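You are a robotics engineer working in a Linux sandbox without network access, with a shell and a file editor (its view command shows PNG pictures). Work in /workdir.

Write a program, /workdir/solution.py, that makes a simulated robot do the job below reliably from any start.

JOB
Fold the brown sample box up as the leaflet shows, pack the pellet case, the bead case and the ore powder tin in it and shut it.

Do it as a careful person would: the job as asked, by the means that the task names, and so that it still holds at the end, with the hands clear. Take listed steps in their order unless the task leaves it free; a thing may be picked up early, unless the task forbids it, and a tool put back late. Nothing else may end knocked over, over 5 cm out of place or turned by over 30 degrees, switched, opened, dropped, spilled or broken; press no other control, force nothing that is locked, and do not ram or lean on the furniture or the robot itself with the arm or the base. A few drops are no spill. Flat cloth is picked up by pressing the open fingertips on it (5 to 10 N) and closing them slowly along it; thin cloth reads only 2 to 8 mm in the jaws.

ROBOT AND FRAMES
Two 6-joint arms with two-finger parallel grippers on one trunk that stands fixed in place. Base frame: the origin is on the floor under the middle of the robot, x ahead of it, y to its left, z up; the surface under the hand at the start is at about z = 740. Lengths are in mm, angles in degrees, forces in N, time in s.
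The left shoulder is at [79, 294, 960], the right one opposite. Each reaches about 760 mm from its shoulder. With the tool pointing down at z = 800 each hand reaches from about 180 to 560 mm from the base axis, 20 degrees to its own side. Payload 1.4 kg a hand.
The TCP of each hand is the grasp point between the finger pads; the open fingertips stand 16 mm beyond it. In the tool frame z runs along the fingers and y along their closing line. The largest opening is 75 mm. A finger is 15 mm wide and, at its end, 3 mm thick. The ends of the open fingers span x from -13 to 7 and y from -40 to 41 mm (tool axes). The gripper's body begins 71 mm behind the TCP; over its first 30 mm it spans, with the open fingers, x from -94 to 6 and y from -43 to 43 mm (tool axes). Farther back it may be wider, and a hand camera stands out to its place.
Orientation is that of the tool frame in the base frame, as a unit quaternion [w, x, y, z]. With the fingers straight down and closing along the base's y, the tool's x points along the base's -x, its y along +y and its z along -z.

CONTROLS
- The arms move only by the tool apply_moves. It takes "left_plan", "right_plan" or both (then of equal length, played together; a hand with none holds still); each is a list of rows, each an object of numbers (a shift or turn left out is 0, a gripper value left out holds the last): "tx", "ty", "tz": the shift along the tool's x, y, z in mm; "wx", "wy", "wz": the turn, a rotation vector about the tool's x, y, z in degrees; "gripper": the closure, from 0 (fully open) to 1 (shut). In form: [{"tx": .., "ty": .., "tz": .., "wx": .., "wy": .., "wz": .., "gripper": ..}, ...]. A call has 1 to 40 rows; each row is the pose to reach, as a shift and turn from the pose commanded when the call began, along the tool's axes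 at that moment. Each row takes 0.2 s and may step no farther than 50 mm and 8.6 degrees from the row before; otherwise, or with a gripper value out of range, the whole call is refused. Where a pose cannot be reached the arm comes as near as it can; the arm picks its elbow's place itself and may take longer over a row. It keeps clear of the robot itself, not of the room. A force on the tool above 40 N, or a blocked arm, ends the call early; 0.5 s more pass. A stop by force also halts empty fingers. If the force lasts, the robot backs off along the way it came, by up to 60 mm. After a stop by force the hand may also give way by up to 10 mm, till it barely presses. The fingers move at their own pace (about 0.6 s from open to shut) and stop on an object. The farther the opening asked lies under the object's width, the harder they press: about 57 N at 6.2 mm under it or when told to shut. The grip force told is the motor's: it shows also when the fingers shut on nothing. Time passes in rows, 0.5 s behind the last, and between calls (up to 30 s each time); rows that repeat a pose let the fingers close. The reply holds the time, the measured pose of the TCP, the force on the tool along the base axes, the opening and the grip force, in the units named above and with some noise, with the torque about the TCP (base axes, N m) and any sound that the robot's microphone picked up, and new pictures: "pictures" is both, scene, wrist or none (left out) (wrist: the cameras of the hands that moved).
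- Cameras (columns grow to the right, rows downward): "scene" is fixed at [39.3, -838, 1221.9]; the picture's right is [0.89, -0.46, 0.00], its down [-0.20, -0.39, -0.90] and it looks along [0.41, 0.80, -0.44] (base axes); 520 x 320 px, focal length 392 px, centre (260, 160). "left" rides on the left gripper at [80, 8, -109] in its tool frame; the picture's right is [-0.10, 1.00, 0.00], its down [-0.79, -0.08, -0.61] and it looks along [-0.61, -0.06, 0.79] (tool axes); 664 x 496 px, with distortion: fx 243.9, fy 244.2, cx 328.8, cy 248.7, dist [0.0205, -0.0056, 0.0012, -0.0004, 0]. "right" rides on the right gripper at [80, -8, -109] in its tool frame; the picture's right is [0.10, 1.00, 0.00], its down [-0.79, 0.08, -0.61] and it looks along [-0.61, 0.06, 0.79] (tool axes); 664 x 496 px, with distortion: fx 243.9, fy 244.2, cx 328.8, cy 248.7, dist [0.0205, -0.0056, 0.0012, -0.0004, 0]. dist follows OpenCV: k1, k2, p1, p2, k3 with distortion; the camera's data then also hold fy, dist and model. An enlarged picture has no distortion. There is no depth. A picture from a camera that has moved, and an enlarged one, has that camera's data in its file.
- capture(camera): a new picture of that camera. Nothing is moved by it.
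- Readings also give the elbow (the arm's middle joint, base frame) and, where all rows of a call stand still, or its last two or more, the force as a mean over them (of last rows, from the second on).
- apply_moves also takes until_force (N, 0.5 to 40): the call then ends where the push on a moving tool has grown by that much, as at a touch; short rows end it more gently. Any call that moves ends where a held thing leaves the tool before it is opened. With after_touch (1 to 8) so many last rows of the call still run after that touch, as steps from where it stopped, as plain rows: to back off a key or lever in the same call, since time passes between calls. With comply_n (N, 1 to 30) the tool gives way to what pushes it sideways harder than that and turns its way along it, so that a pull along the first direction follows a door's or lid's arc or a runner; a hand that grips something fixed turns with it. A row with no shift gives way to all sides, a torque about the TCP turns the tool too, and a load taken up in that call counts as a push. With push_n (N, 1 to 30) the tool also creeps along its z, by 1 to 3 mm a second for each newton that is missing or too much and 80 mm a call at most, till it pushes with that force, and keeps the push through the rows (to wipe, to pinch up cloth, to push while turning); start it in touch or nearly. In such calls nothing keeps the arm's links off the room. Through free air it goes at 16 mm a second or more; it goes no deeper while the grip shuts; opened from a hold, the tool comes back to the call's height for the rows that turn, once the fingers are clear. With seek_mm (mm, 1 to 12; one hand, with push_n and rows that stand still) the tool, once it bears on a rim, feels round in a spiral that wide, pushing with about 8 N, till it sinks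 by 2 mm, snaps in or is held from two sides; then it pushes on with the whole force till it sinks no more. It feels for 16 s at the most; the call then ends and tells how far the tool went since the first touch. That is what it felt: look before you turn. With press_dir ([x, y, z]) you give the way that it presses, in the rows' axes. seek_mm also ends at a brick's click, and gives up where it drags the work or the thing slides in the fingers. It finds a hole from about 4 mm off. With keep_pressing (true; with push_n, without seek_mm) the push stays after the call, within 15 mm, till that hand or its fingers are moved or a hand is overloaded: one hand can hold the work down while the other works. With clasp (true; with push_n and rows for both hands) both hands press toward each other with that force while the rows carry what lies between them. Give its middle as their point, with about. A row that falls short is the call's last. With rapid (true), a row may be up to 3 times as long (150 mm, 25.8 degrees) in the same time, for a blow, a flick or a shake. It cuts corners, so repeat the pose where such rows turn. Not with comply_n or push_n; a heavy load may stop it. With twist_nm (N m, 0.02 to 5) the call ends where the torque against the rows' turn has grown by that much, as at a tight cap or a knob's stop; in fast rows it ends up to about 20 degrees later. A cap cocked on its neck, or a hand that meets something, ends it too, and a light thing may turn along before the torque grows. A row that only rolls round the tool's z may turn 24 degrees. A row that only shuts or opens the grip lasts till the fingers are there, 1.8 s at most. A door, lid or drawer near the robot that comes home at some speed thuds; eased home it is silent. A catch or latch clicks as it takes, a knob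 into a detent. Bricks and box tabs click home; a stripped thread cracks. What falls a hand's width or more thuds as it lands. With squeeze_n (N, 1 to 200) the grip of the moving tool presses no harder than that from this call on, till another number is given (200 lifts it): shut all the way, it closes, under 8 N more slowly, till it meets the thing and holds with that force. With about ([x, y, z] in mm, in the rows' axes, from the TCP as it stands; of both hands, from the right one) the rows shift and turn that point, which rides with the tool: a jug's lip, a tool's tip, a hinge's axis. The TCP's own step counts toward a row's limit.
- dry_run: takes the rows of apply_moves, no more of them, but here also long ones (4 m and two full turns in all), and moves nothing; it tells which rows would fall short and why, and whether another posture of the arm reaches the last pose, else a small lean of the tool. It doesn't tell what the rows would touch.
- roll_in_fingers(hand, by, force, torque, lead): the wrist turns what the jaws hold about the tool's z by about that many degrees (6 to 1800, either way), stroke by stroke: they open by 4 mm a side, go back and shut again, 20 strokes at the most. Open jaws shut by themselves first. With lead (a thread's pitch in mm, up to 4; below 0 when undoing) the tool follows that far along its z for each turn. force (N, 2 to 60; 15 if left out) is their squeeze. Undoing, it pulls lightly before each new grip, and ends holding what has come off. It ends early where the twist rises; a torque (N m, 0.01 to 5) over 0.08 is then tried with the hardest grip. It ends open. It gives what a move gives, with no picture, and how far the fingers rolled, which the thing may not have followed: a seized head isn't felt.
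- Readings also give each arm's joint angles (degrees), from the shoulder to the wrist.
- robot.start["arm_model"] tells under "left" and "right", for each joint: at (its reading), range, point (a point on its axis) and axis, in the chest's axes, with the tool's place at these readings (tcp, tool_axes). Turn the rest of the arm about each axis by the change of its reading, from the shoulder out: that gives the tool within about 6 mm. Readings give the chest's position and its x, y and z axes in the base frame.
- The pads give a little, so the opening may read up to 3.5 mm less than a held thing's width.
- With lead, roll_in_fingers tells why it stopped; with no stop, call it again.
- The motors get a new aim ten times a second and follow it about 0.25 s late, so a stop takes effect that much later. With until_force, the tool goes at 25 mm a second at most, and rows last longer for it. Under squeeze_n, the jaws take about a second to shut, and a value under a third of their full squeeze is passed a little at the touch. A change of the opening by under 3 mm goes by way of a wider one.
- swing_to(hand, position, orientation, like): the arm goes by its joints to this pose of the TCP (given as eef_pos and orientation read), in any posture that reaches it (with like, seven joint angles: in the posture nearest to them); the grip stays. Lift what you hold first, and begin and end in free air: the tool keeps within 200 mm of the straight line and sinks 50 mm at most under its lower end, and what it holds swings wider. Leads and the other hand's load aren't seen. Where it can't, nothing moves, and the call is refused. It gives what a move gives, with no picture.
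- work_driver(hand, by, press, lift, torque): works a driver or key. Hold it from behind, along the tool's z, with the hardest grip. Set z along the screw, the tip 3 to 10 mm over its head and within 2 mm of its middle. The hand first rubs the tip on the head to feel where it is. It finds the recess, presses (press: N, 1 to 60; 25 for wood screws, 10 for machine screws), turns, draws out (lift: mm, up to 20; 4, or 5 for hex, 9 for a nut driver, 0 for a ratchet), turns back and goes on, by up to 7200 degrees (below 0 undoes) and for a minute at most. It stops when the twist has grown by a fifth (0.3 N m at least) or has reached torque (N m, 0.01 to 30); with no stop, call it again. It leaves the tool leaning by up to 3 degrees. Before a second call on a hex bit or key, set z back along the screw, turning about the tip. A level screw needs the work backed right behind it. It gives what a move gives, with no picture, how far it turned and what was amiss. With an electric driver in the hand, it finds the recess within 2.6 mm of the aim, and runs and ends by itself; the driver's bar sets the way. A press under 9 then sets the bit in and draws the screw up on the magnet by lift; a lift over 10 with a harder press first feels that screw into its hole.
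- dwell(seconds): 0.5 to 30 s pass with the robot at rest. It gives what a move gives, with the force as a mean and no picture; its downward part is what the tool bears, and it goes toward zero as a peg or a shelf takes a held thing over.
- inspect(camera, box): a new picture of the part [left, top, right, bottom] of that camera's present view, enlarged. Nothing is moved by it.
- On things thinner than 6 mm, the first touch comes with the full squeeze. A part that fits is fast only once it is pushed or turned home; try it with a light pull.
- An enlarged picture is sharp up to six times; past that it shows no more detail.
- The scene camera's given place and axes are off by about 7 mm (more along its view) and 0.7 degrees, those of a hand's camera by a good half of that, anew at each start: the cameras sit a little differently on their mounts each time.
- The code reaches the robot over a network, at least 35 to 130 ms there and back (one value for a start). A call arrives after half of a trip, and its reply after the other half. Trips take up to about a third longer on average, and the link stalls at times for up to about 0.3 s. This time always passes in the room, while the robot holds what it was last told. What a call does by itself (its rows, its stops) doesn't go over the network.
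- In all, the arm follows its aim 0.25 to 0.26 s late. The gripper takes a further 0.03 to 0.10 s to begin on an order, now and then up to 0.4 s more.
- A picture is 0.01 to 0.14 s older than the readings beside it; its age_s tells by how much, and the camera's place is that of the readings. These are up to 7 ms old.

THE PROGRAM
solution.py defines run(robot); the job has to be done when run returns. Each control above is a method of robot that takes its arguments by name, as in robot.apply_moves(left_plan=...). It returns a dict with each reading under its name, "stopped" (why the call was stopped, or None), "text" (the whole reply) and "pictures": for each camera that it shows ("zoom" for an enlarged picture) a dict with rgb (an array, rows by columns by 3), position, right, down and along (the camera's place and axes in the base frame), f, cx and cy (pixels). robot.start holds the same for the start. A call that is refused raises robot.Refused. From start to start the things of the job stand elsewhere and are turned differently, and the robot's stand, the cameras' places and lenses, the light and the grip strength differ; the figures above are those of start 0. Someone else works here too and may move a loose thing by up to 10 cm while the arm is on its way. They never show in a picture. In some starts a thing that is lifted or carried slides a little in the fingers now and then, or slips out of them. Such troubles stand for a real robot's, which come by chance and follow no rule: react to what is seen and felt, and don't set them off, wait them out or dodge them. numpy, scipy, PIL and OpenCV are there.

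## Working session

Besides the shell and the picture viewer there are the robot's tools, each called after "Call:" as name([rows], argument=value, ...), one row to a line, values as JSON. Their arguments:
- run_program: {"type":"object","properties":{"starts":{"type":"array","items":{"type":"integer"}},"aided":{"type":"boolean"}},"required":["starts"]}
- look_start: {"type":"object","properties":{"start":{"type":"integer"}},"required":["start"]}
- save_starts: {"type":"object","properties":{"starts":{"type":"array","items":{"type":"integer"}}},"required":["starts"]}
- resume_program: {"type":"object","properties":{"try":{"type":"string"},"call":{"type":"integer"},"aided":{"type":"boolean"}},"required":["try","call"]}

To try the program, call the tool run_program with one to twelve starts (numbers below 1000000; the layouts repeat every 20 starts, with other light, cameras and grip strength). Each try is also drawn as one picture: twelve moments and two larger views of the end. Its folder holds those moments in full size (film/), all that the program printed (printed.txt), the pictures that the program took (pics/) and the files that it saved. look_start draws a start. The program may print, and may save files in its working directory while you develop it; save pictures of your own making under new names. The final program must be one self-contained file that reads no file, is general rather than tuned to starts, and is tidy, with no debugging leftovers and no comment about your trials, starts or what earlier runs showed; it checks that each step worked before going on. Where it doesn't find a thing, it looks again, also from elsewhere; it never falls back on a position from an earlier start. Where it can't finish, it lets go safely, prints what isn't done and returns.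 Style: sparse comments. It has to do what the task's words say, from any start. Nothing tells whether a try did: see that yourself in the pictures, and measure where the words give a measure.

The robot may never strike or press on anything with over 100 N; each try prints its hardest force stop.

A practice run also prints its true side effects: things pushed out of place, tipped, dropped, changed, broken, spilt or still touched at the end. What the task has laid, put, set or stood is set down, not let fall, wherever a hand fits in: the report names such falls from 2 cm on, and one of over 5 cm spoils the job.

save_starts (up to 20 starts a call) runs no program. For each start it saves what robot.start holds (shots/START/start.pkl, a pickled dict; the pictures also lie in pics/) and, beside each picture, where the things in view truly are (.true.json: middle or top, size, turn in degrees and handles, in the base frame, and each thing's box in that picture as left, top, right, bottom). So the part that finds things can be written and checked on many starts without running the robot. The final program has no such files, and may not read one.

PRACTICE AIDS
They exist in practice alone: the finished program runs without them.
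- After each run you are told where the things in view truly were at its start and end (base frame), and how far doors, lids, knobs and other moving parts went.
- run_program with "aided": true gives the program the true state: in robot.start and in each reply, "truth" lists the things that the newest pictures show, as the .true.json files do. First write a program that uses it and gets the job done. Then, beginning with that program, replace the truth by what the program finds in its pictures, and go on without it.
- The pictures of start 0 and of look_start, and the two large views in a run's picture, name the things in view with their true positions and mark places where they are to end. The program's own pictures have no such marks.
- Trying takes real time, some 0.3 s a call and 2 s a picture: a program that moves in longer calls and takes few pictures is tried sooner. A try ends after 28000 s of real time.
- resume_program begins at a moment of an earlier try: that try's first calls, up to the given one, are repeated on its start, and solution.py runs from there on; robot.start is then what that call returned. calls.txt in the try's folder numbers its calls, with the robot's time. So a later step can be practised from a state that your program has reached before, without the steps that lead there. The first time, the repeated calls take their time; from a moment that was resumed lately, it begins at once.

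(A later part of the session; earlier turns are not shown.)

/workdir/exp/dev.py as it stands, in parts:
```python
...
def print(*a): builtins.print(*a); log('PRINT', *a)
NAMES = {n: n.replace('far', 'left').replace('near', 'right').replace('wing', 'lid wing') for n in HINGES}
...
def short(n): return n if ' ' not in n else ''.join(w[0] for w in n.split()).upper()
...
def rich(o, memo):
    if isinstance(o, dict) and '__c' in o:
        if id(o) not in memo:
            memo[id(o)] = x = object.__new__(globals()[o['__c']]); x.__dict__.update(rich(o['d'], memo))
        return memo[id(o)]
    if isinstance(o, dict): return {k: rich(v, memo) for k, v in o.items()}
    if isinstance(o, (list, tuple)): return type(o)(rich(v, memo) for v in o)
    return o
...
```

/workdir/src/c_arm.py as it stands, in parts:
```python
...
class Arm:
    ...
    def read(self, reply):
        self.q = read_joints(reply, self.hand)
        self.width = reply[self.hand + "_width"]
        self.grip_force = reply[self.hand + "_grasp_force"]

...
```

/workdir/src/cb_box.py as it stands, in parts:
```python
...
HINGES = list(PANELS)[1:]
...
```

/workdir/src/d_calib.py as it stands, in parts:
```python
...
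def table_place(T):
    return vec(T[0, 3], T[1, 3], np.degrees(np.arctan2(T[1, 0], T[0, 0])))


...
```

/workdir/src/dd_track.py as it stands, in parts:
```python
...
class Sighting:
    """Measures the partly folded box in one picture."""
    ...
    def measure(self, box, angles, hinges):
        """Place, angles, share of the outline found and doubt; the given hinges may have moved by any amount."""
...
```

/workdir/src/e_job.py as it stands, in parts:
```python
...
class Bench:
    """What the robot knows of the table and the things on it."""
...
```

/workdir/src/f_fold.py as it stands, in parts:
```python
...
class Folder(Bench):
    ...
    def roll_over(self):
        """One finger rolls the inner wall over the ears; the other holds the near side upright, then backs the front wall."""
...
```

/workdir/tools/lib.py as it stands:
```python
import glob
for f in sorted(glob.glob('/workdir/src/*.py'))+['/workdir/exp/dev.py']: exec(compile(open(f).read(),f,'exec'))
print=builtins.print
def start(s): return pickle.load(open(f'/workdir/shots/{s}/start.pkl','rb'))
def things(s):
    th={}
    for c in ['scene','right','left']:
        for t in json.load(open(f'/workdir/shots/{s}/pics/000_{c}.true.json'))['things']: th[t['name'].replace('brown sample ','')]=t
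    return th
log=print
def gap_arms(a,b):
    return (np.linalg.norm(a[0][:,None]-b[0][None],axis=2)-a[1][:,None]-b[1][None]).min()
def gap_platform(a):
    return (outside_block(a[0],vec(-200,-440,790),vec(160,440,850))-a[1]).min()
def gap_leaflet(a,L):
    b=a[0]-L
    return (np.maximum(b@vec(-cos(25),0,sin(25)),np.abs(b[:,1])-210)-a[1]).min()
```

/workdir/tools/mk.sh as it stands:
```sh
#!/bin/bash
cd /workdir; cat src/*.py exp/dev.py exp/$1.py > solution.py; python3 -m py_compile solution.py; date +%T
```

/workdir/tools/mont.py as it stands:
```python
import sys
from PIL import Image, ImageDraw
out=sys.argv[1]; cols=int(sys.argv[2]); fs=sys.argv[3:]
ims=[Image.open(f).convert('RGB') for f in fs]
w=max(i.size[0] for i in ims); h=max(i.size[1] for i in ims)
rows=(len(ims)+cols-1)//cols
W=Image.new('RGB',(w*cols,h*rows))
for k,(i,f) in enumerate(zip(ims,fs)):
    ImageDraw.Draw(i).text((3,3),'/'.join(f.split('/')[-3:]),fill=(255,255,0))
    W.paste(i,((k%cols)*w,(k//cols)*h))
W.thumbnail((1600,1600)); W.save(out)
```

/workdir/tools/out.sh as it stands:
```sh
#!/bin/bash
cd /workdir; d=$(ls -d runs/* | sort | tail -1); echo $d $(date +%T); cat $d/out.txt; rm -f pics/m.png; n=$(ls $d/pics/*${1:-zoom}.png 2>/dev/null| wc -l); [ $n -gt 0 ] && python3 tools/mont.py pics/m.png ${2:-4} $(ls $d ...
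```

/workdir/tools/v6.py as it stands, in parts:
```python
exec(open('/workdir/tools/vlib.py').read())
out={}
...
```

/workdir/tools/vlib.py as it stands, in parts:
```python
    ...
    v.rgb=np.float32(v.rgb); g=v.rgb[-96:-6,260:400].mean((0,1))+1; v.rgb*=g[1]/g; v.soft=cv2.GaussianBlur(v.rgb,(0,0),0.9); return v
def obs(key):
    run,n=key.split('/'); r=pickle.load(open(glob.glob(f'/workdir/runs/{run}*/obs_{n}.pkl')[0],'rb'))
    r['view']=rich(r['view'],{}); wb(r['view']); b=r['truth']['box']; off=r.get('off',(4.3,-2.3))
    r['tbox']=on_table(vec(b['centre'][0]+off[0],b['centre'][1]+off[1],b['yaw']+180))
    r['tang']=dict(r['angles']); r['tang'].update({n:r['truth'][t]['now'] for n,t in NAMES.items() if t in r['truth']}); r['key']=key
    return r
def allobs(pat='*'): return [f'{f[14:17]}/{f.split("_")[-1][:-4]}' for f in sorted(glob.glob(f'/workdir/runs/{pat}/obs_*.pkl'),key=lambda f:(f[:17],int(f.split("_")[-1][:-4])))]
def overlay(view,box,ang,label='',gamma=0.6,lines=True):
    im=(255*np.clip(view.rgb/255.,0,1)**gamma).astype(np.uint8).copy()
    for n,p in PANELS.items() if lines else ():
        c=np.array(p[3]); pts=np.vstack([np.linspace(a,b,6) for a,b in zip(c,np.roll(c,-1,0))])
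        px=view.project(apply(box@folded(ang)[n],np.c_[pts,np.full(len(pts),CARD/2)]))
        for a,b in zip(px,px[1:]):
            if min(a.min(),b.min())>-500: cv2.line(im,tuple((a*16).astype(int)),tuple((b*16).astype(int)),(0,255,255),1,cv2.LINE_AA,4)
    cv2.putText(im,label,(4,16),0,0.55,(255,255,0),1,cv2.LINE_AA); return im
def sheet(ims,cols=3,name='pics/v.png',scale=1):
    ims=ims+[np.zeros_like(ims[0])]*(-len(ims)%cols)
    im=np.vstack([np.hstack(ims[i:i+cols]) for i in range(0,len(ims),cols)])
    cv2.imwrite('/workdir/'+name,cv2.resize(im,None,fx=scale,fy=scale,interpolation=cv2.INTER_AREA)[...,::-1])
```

View /workdir/runs/054_start0/film.png

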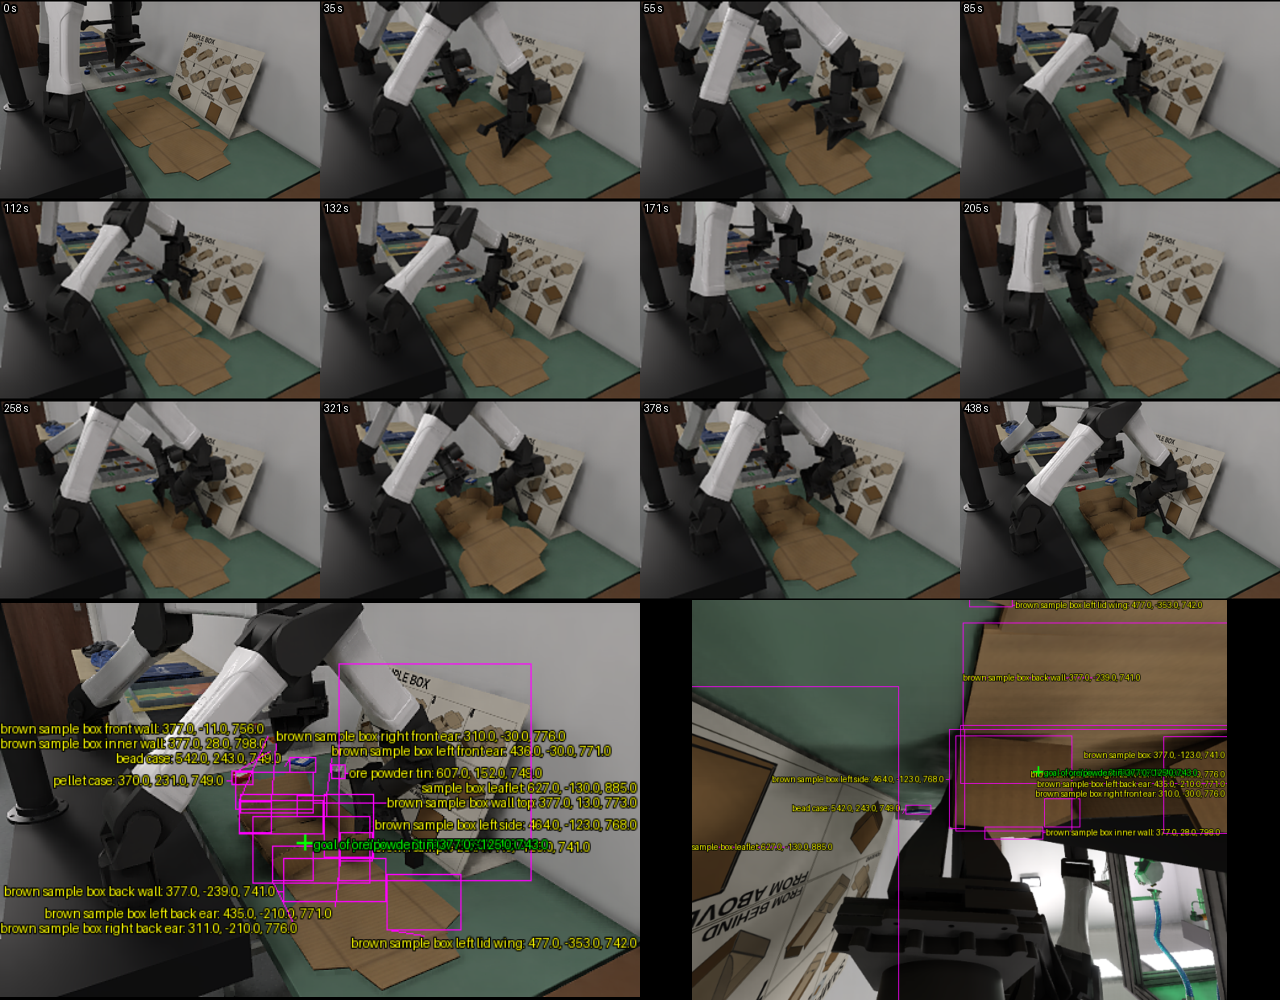

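```bash
cd /workdir; cat > exp/a.py <<'E'
FROM, UNTIL, MAXFAIL, PEEK = ('054_start0', 163, 'fold_front'), 'fold_front', 0, {'roll_over': 'left'}
import inspect
_go = Bench.go
def go(self, hand, ways, **o):
    if self.body.robot.n > 178: raise Enough
    for w in ways if isinstance(ways, list) else [ways]: _go(self, hand, w, **o)
Bench.go = go
Folder.fold_front = lambda self: self.roll_over()
E
tools/mk.sh a; grep -E "^#(9[5-9]|10[0-9]|12[0-8]|36[3-9]|37[0-9]) " runs/054_start2/all.txt | cut -c1-150
```

```text
04:36:40
#95 t211 stand_up:1067 r [ 384.4 -137.3   -0.3] e [-4.6 -1.3 -0.3]  s0.98 d1.3 NS=1(1)
#96 t215 straddle:1007 r [-106.9   -2.9    9.3] e [-2.5 -2.9 -1.8] r1 F [ 0. -0. -0.] w 74.3 g 0
#97 t217 straddle:1008 r [-107.6   -1.9    1.5] e [-3.2 -1.9  0.5] r1 F [ 1. -1. -4.] w 74.3 g 0
#98 t219 prise:1032 r [-106.4   -1.2    0.8] e [-4.4 -1.2 -0.2] r1 F [  2.  -1. -18.] w 62.8 g 3
#99 t222 prise:1038 r [-92.7  -0.1  14.4] e [ 8.7 -0.1 -6.6] r3 F [ 0.  1. -7.] w 34.0 g 0
#100 t226 prise:1040 r [-104.2   -0.8   69.8] e [ 0.3 -0.8 -0.2] r0 F [0. 0. 1.] w 73.8 g 0
#101 t228 stand_up:1066 r [-15.5 -76.5 123. ] e [-1.1 -1.5 -2. ] r0 F [-0. -0.  2.] w 38.0 g 0
#102 t228 stand_up:1067 r [ 383.8 -136.3   -0.3] e [-5.2 -1.3 -0.3]  s0.98 d1.3 NS=10(9)
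#103 t232 straddle:1007 r [-105.4   -2.9   11. ] e [-1.7 -2.9 -1.3] r1 F [ 1. -0. -2.] w 73.8 g 0
#104 t234 straddle:1008 r [-107.1   -3.5    2.4] e [-3.4 -3.5  0.2] r1 F [ 1. -0. -3.] w 73.8 g 0
#105 t236 prise:1032 r [-105.6   -2.     1.8] e [-4.4 -2.  -0.5] r1 F [  2.  -0. -17.] w 60.3 g 6
#106 t236 prise:1038 r [-106.1   -2.8    3.7] e [0. 0. 0.] r0 F [0. 0. 0.] w 58.2 g 0
#107 t238 let_go:957 l [-41.5 323.  174. ] e [ 1.2 -1.1  1.5] r0 F [0. 0. 2.] w 75.0 g 0
#107 t238 let_go:957 r [-95.8   0.8  16.1] e [10.4  3.7 12.4] r2 F [  0.  -0. -10.] w 15.9 g 55
#108 t239 let_go:958 l [-41.1 322.8 173.9] e [ 1.6 -1.3  1.5] r0 F [0. 0. 2.] w 75.0 g 0
#108 t239 let_go:958 r [-100.8    0.3    5.3] e [5.4 3.2 1.6] r1 F [-0. -0. -3.] w 40.9 g 0
#109 t241 rise:852 r [-104.4   -2.8  128.9] e [ 1.7  0.1 -1.1] r1 F [-1.  1.  5.] w 40.9 g 0
#120 t264 stand_up:1066 r [-13.5 -73.2 121.7] e [ 0.9  1.8 -3.3] r1 F [-1. -1.  2.] w 41.4 g 0
#121 t264 stand_up:1067 r [ 418.5 -133.4   -1. ] e [-3.5 -1.4  0. ]  s0.97 d1.3 NS=15(15)
#122 t268 straddle:1007 r [-104.2   -0.1   10. ] e [-1.4 -0.1 -2.4] r1 F [ 0. -1. -0.] w 74.3 g 0
#123 t269 straddle:1008 r [-104.7   -0.1    2.3] e [-2.  -0.1  0. ] r1 F [ 0. -1. -3.] w 74.1 g 0
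#124 t271 prise:1032 r [-103.6    1.3    2.2] e [-3.4  1.3 -0.1] r1 F [  2.  -1. -17.] w 60.7 g 3
#125 t272 prise:1038 r [-104.4   -0.3    3.5] e [0. 0. 0.] r0 F [0. 0. 0.] w 58.7 g 0
#126 t273 let_go:957 l [-86.1 321.9 169. ] e [-0.5  0.  -0.4] r0 F [-0.  0. -1.] w 75.0 g 0
#126 t273 let_go:957 r [-93.9   2.8  22.7] e [10.5  3.1 19.2] r2 F [  1.  -0. -12.] w 15.0 g 55
#127 t274 let_go:958 l [-86.1 321.9 169. ] e [-0.5  0.  -0.4] r0 F [-0.  0. -1.] w 75.0 g 0
#127 t274 let_go:958 r [-99.    3.    6.7] e [5.4 3.4 3.2] r1 F [-0. -0. -3.] w 39.8 g 0
#128 t276 rise:852 r [-104.7   -1.1  128.1] e [-0.3 -0.8 -1.9] r1 F [-1.  1.  6.] w 39.8 g 0
#363 t793 stand_up:1067 r [394.1 -95.5  -2.7] e [-2.9 -1.5 -0.7]  s0.98 d1.7 NW=85(85)
#364 t798 hold_side:1088 l [-85.7  34.   73.3] e [-0.7 -1.  -1.7] r0 F [ 0. -1. -1.] w 52.0 g 0
#365 t800 hold_side:1089 l [-86.   34.5  22.9] e [-1.  -0.5 -1.1] r0 F [ 0. -1. -1.] w 52.0 g 0
#366 t801 hold_side:1090 l [-85.8  33.5  23.4] e [-1.7 -1.5 -0.6] r1 F [-0.  1.  1.] w 2.1 g 55
#367 t802 hold_side:1092 l [-84.8  34.2  22.7] e [-0.7 -0.8 -1.3] r1 F [ -0.   1. -11.] w 2.1 g 55
#368 t802 raise_back:1219 r [392.9 -96.   -3.1] e [-3.1 -1.  -0.1]  s0.98 d1.7
#369 t808 raise_back:1227 r [ -10.1 -312.1   76.8] e [-0.1  2.4 -5.5] r1 F [-2. -0.  5.] w 36.1 g 0
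#370 t811 raise_back:1228 r [ -12.2 -310.4   19.1] e [-2.2  1.  -8.3] r1 F [-2.  0.  3.] w 2.1 g 55
#371 t818 raise_back:1230 r [-11.7 -54.6 232.2] e [-1.7 -8.3 -3.7] r6 F [-2.  5.  5.] w 2.3 g 55
#372 t821 raise_back:1231 r [  -8.1 -180.2  213.7] e [ 1.9 -0.  -4.7] r1 F [-3.  4.  4.] w 49.9 g 0
#373 t826 raise_back:1232 r [ -25.3 -326.4  216.6] e [ 0.1 -0.6 -8.4] r1 F [0. 1. 6.] w 75.0 g 0
#374 t828 release_side:1102 l [-96.7  33.8  29.3] e [ 0.5 -1.2  0.3] r0 F [ 1. -1. -1.] w 51.8 g 0
#375 t829 rise:852 l [-96.5  33.1  80.6] e [ 0.6 -1.8  0.6] r0 F [-0.  1.  1.] w 51.8 g 0
#376 t832 raise_back:1234 l [-11.3  76.8 150.4] e [-1.3 -3.2  0.4] r1 F [ 0.  1. -0.] w 0.0 g 42
#377 t832 raise_back:1235 l [391.7 -97.2  -2.8] e [-5.3 -3.2 -0.8]  s0.94 d1.2 back=14
```

Call:
resume_program(try="054_start0", call=163, aided=true)

```text
start 0: the program ran to its end; ended at 355 s after 16 calls; force stops 0; side effects: sample box inner is still touched; sample box right side is still touched; sample box left side is still touched; picture: runs/055_start0/film.png
truly, at the start (base frame, mm): brown sample box middle [387.0, -86.0, 741.0], turned -175.0 degrees; pellet case middle [370.0, 231.0, 749.0], turned 29.0 degrees; brown sample box inside top [387.0, -88.0, 743.0], turned -175.0 degrees; bead case middle [542.0, 243.0, 749.0], turned -145.0 degrees; ore powder tin middle [607.0, 152.0, 749.0], turned -128.0 degrees; brown sample box inner wall middle [371.0, 88.0, 741.0], turned to -0.0 degrees (shut 90.0, open 0.0); brown sample box right side middle [277.0, -96.0, 741.0], turned to -0.0 degrees (shut 90.0, open 0.0); brown sample box right front ear middle [266.0, 18.0, 741.0], turned to -0.0 degrees (shut 90.0, open 0.0); brown sample box wall top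 middle [374.0, 59.0, 741.0], turned to -0.0 degrees (shut 90.0, open 0.0); brown sample box front wall middle [376.0, 29.0, 741.0], turned to -0.0 degrees (shut 90.0, open 0.0); brown sample box right back ear middle [288.0, -211.0, 741.0], turned to 0.0 degrees (shut 90.0, open 0.0); brown sample box left front ear middle [486.0, 39.0, 741.0], turned to -0.0 degrees (shut 90.0, open 0.0); brown sample box back wall middle [398.0, -201.0, 741.0], turned to -0.0 degrees (shut 90.0, open 0.0); brown sample box left side middle [497.0, -76.0, 741.0], turned to -0.0 degrees (shut 90.0, open 0.0); brown sample box right lid wing middle [308.0, -324.0, 741.0], turned to 0.0 degrees (shut 90.0, open 0.0); brown sample box left back ear middle [508.0, -190.0, 741.0], turned to 0.0 degrees (shut 90.0, open 0.0)
truly, at the end (base frame, mm): brown sample box middle [360.0, -94.0, 741.0], turned 178.0 degrees; brown sample box inside top [360.0, -96.0, 743.0], turned 178.0 degrees; bead case middle [542.0, 243.0, 749.0], turned -145.0 degrees; ore powder tin middle [607.0, 152.0, 749.0], turned -128.0 degrees; brown sample box left side middle [444.0, -97.0, 768.0], turned to 88.7 degrees (shut 90.0, open 0.0); brown sample box left back ear middle [412.0, -182.0, 769.0], turned to 88.8 degrees (shut 90.0, open 0.0); brown sample box right side middle [276.0, -91.0, 768.0], turned to 90.0 degrees (shut 90.0, open 0.0); brown sample box right front ear middle [308.0, -7.0, 768.0], turned to 90.0 degrees (shut 90.0, open 0.0); brown sample box inner wall middle [362.0, -38.0, 796.0], turned to 10.4 degrees (shut 90.0, open 0.0); brown sample box wall top middle [362.0, -9.0, 795.0], turned to 77.9 degrees (shut 90.0, open 0.0); brown sample box front wall middle [363.0, -5.0,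 768.0], turned to 90.4 degrees (shut 90.0, open 0.0); brown sample box back wall middle [356.0, -210.0, 741.0], turned to 0.1 degrees (shut 90.0, open 0.0); brown sample box right back ear middle [302.0, -179.0, 768.0], turned to 88.0 degrees (shut 90.0, open 0.0); brown sample box left front ear middle [418.0, -10.0, 769.0], turned to 90.0 degrees (shut 90.0, open 0.0); sample box leaflet middle [627.0, -130.0, 885.0], turned -90.0 degrees; brown sample box left lid wing middle [452.0, -327.0, 742.0], turned to 0.2 degrees (shut 90.0, open 0.0)
truly, parts that move: brown sample box inner wall turns from 90 (shut) to 0 (open) degrees: -0 at the start, -0 to 13.2 on the way, 10.4 at the end; brown sample box right side turns from 90 (shut) to 0 (open) degrees: -0 at the start, -0 to 131.7 on the way, 90 at the end; brown sample box right front ear turns from 90 (shut) to 0 (open) degrees: -0 at the start, -0 to 150.1 on the way, 90 at the end; brown sample box wall top turns from 90 (shut) to 0 (open) degrees: -0 at the start, -0.2 to 77.9 on the way, 77.9 at the end; brown sample box front wall turns from 90 (shut) to 0 (open) degrees: -0 at the start, -0 to 90.5 on the way, 90.4 at the end; brown sample box right back ear turns from 90 (shut) to 0 (open) degrees: 0 at the start, 0 to 168.9 on the way, 88 at the end; brown sample box left front ear turns from 90 (shut) to 0 (open) degrees: -0 at the start, -1.4 to 149.5 on the way, 90 at the end; brown sample box back wall turns from 90 (shut) to 0 (open) degrees: -0 at the start, -1.6 to 0.2 on the way, 0.1 at the end
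```

```bash
cd /workdir; tools/out.sh left 3 9; d=$(ls -d runs/* | sort | tail -1); grep "^#" $d/all.txt
```

```text
runs/055_start0 04:46:13
== fold_front #163 t344 04:44:59 
   #165 roll_over:1178 PEEK box 359,-94,-2 t0 front=46 top=23 inner=1 FS=89 FFE=86 FBE=89 NS=70 NFE=76 NBE=88
   #167 roll_over:1179 PEEK box 360,-94,-2 t0 front=18 top=56 inner=13 FS=89 FFE=79 FBE=89 NS=70 NFE=76 NBE=88
   #169 roll_over:1180 PEEK box 360,-94,-2 t0 front=27 top=54 inner=10 FS=88 FFE=80 FBE=89 NS=70 NFE=76 NBE=88
   #171 roll_over:1180 PEEK box 360,-94,-2 t0 front=69 top=42 inner=6 FS=88 FFE=88 FBE=89 NS=68 NFE=80 NBE=88
   #173 roll_over:1180 PEEK box 360,-94,-2 t0 front=90 top=48 inner=8 FS=88 FFE=90 FBE=89 NS=69 NFE=108 NBE=88
   #175 roll_over:1180 PEEK box 360,-94,-2 t0 front=90 top=54 inner=11 FS=88 FFE=90 FBE=89 NS=71 NFE=113 NBE=88
   #177 roll_over:1182 PEEK box 360,-94,-2 t0 front=90 top=64 inner=10 FS=89 FFE=90 FBE=89 NS=88 NFE=90 NBE=88
   #179 roll_over:1182 PEEK box 360,-94,-2 t0 front=90 top=78 inner=10 FS=89 FFE=90 FBE=89 NS=90 NFE=90 NBE=88
#164 t347 roll_over:1178 l [-78.9 153.9 109.7] e [-1.1 -0.8  0.5] r0 F [-1.  2.  3.] w 73.9 g 0
#166 t348 roll_over:1179 l [-77.5 152.4  60. ] e [ 0.3 -2.4  0.8] r1 F [-0.  0. -1.] w 73.9 g 0
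#168 t349 roll_over:1180 l [-76.7 143.9  66. ] e [ 0.1  6.3 -3.2] r1 F [-0. -1.  1.] w 73.9 g 0
#170 t350 roll_over:1180 l [-73.7  90.   83.3] e [ 2.4 -4.1  2.6] r2 F [-1.  1.  1.] w 73.9 g 0
#172 t352 roll_over:1180 l [-73.4  47.2  69.7] e [ 2.6 -2.8 -0.4] r1 F [-2.  0.  1.] w 73.9 g 0
#174 t352 roll_over:1180 l [-73.7  42.   61.6] e [ 2.1 -2.6 -0.2] r1 F [-2. -0. -1.] w 73.9 g 1
#176 t353 roll_over:1182 l [-57.8  39.3  55.4] e [-1.  -2.6 -1.7] r1 F [ 4. -0. -4.] w 64.1 g 0
#178 t355 roll_over:1182 l [-55.9  37.6  49.4] e [ 1.  -1.4 -1.1] r0 F [ 2.  0. -5.] w 60.0 g 0
```

```bash
cd /workdir
python3 - <<'E'
s=open('tools/vlib.py').read()
a=s.index('def wb'); b=s.index('def overlay')
s=s[:a]+'''def obs(key):
    run,n=key.split('/'); r=pickle.load(open(glob.glob(f'/workdir/runs/{run}/obs_{n}.pkl')[0],'rb'))
    v=r['view']=rich(r['view'],{}); v.rgb=np.float32(cv2.imdecode(r['rgb'],1)); v.soft=cv2.GaussianBlur(v.rgb,(0,0),0.9); r['key']=key
    r['tang']=dict(r['angles']); r['tang'].update({n:r['truth'][t]['now'] for n,t in NAMES.items() if t in r['fresh']})
    return r
def allobs(pat='*'): return [f'{f.split("/")[3]}/{f.split("_")[-1][:-4]}' for f in sorted(glob.glob(f'/workdir/runs/{pat}/obs_*.pkl'),key=lambda f:(f.split("/")[3],int(f.split("_")[-1][:-4])))]
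'''+s[b:]
open('tools/vlib.py','w').write(s)
E
cat > tools/see.py <<'E'
# python3 tools/see.py run/n[:hinge=deg,...] ... : re-measures and draws
import sys
exec(open('/workdir/tools/vlib.py').read())
ims=[]
for a in sys.argv[1:]:
    k,*o=a.split(':'); r=obs(k); ang=dict(r['angles'])
    if o: ang.update({x.split('=')[0]:float(x.split('=')[1]) for x in o[0].split(',') if x})
    if r['hinges'] is None: ims.append(overlay(r['view'],r['box'],ang,k,lines=False)); continue
    t=time.time(); B,A,s,d=Sighting(r['view']).measure(r['box'],ang,() if o else r['hinges'])
    print(k,r['where'],table_place(B),f's{s:.2f} d{d:.1f} {time.time()-t:.1f}s',*[f'{short(n)}={A[n]:.0f}({r["tang"][n]:.0f})' for n in HINGES if A[n]])
    ims.append(overlay(r['view'],B,A,k))
sheet(ims,min(len(ims),2 if len(ims)<5 else 3),scale=1 if len(ims)<5 else 0.75)
E
python3 tools/see.py 054_start2/377 054_start2/377:back=24 054_start2/226 054_start0/186:front=29,top=28,inner=1,far\ side=71,near\ side=70
```

```text
054_start2/377 raise_back:1235 [391.7 -97.3  -2.8] s0.94 d1.2 0.5s front=91(90) top=80(80) inner=100(99) back=13(0) flap=87(85) FS=92(91) FW=87(87) FFE=89(90) FBE=86(86) NS=92(91) NW=85(85) NFE=88(90) NBE=87(88)
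054_start2/377 raise_back:1235 [391.7 -97.4  -2.9] s0.97 d1.2 0.2s front=91(90) top=80(80) inner=100(99) back=24(0) flap=87(85) FS=92(91) FW=87(87) FFE=89(90) FBE=86(86) NS=92(91) NW=85(85) NFE=88(90) NBE=87(88)
054_start2/226 fold_front:1202 [390.9 -97.4  -3. ] s0.95 d1.3 0.5s front=31(46) top=48(21) inner=1(1) FS=89(88) FFE=80(85) FBE=87(88) NS=69(68) NFE=78(77) NBE=87(87)
054_start0/186 fold_front:1206 [362.7 -97.6  -1.4] s0.96 d1.1 0.2s front=29(29) top=28(28) inner=1(-1) FS=72(71) FFE=89(76) FBE=86(89) NS=71(70) NFE=89(76) NBE=88(88)
```

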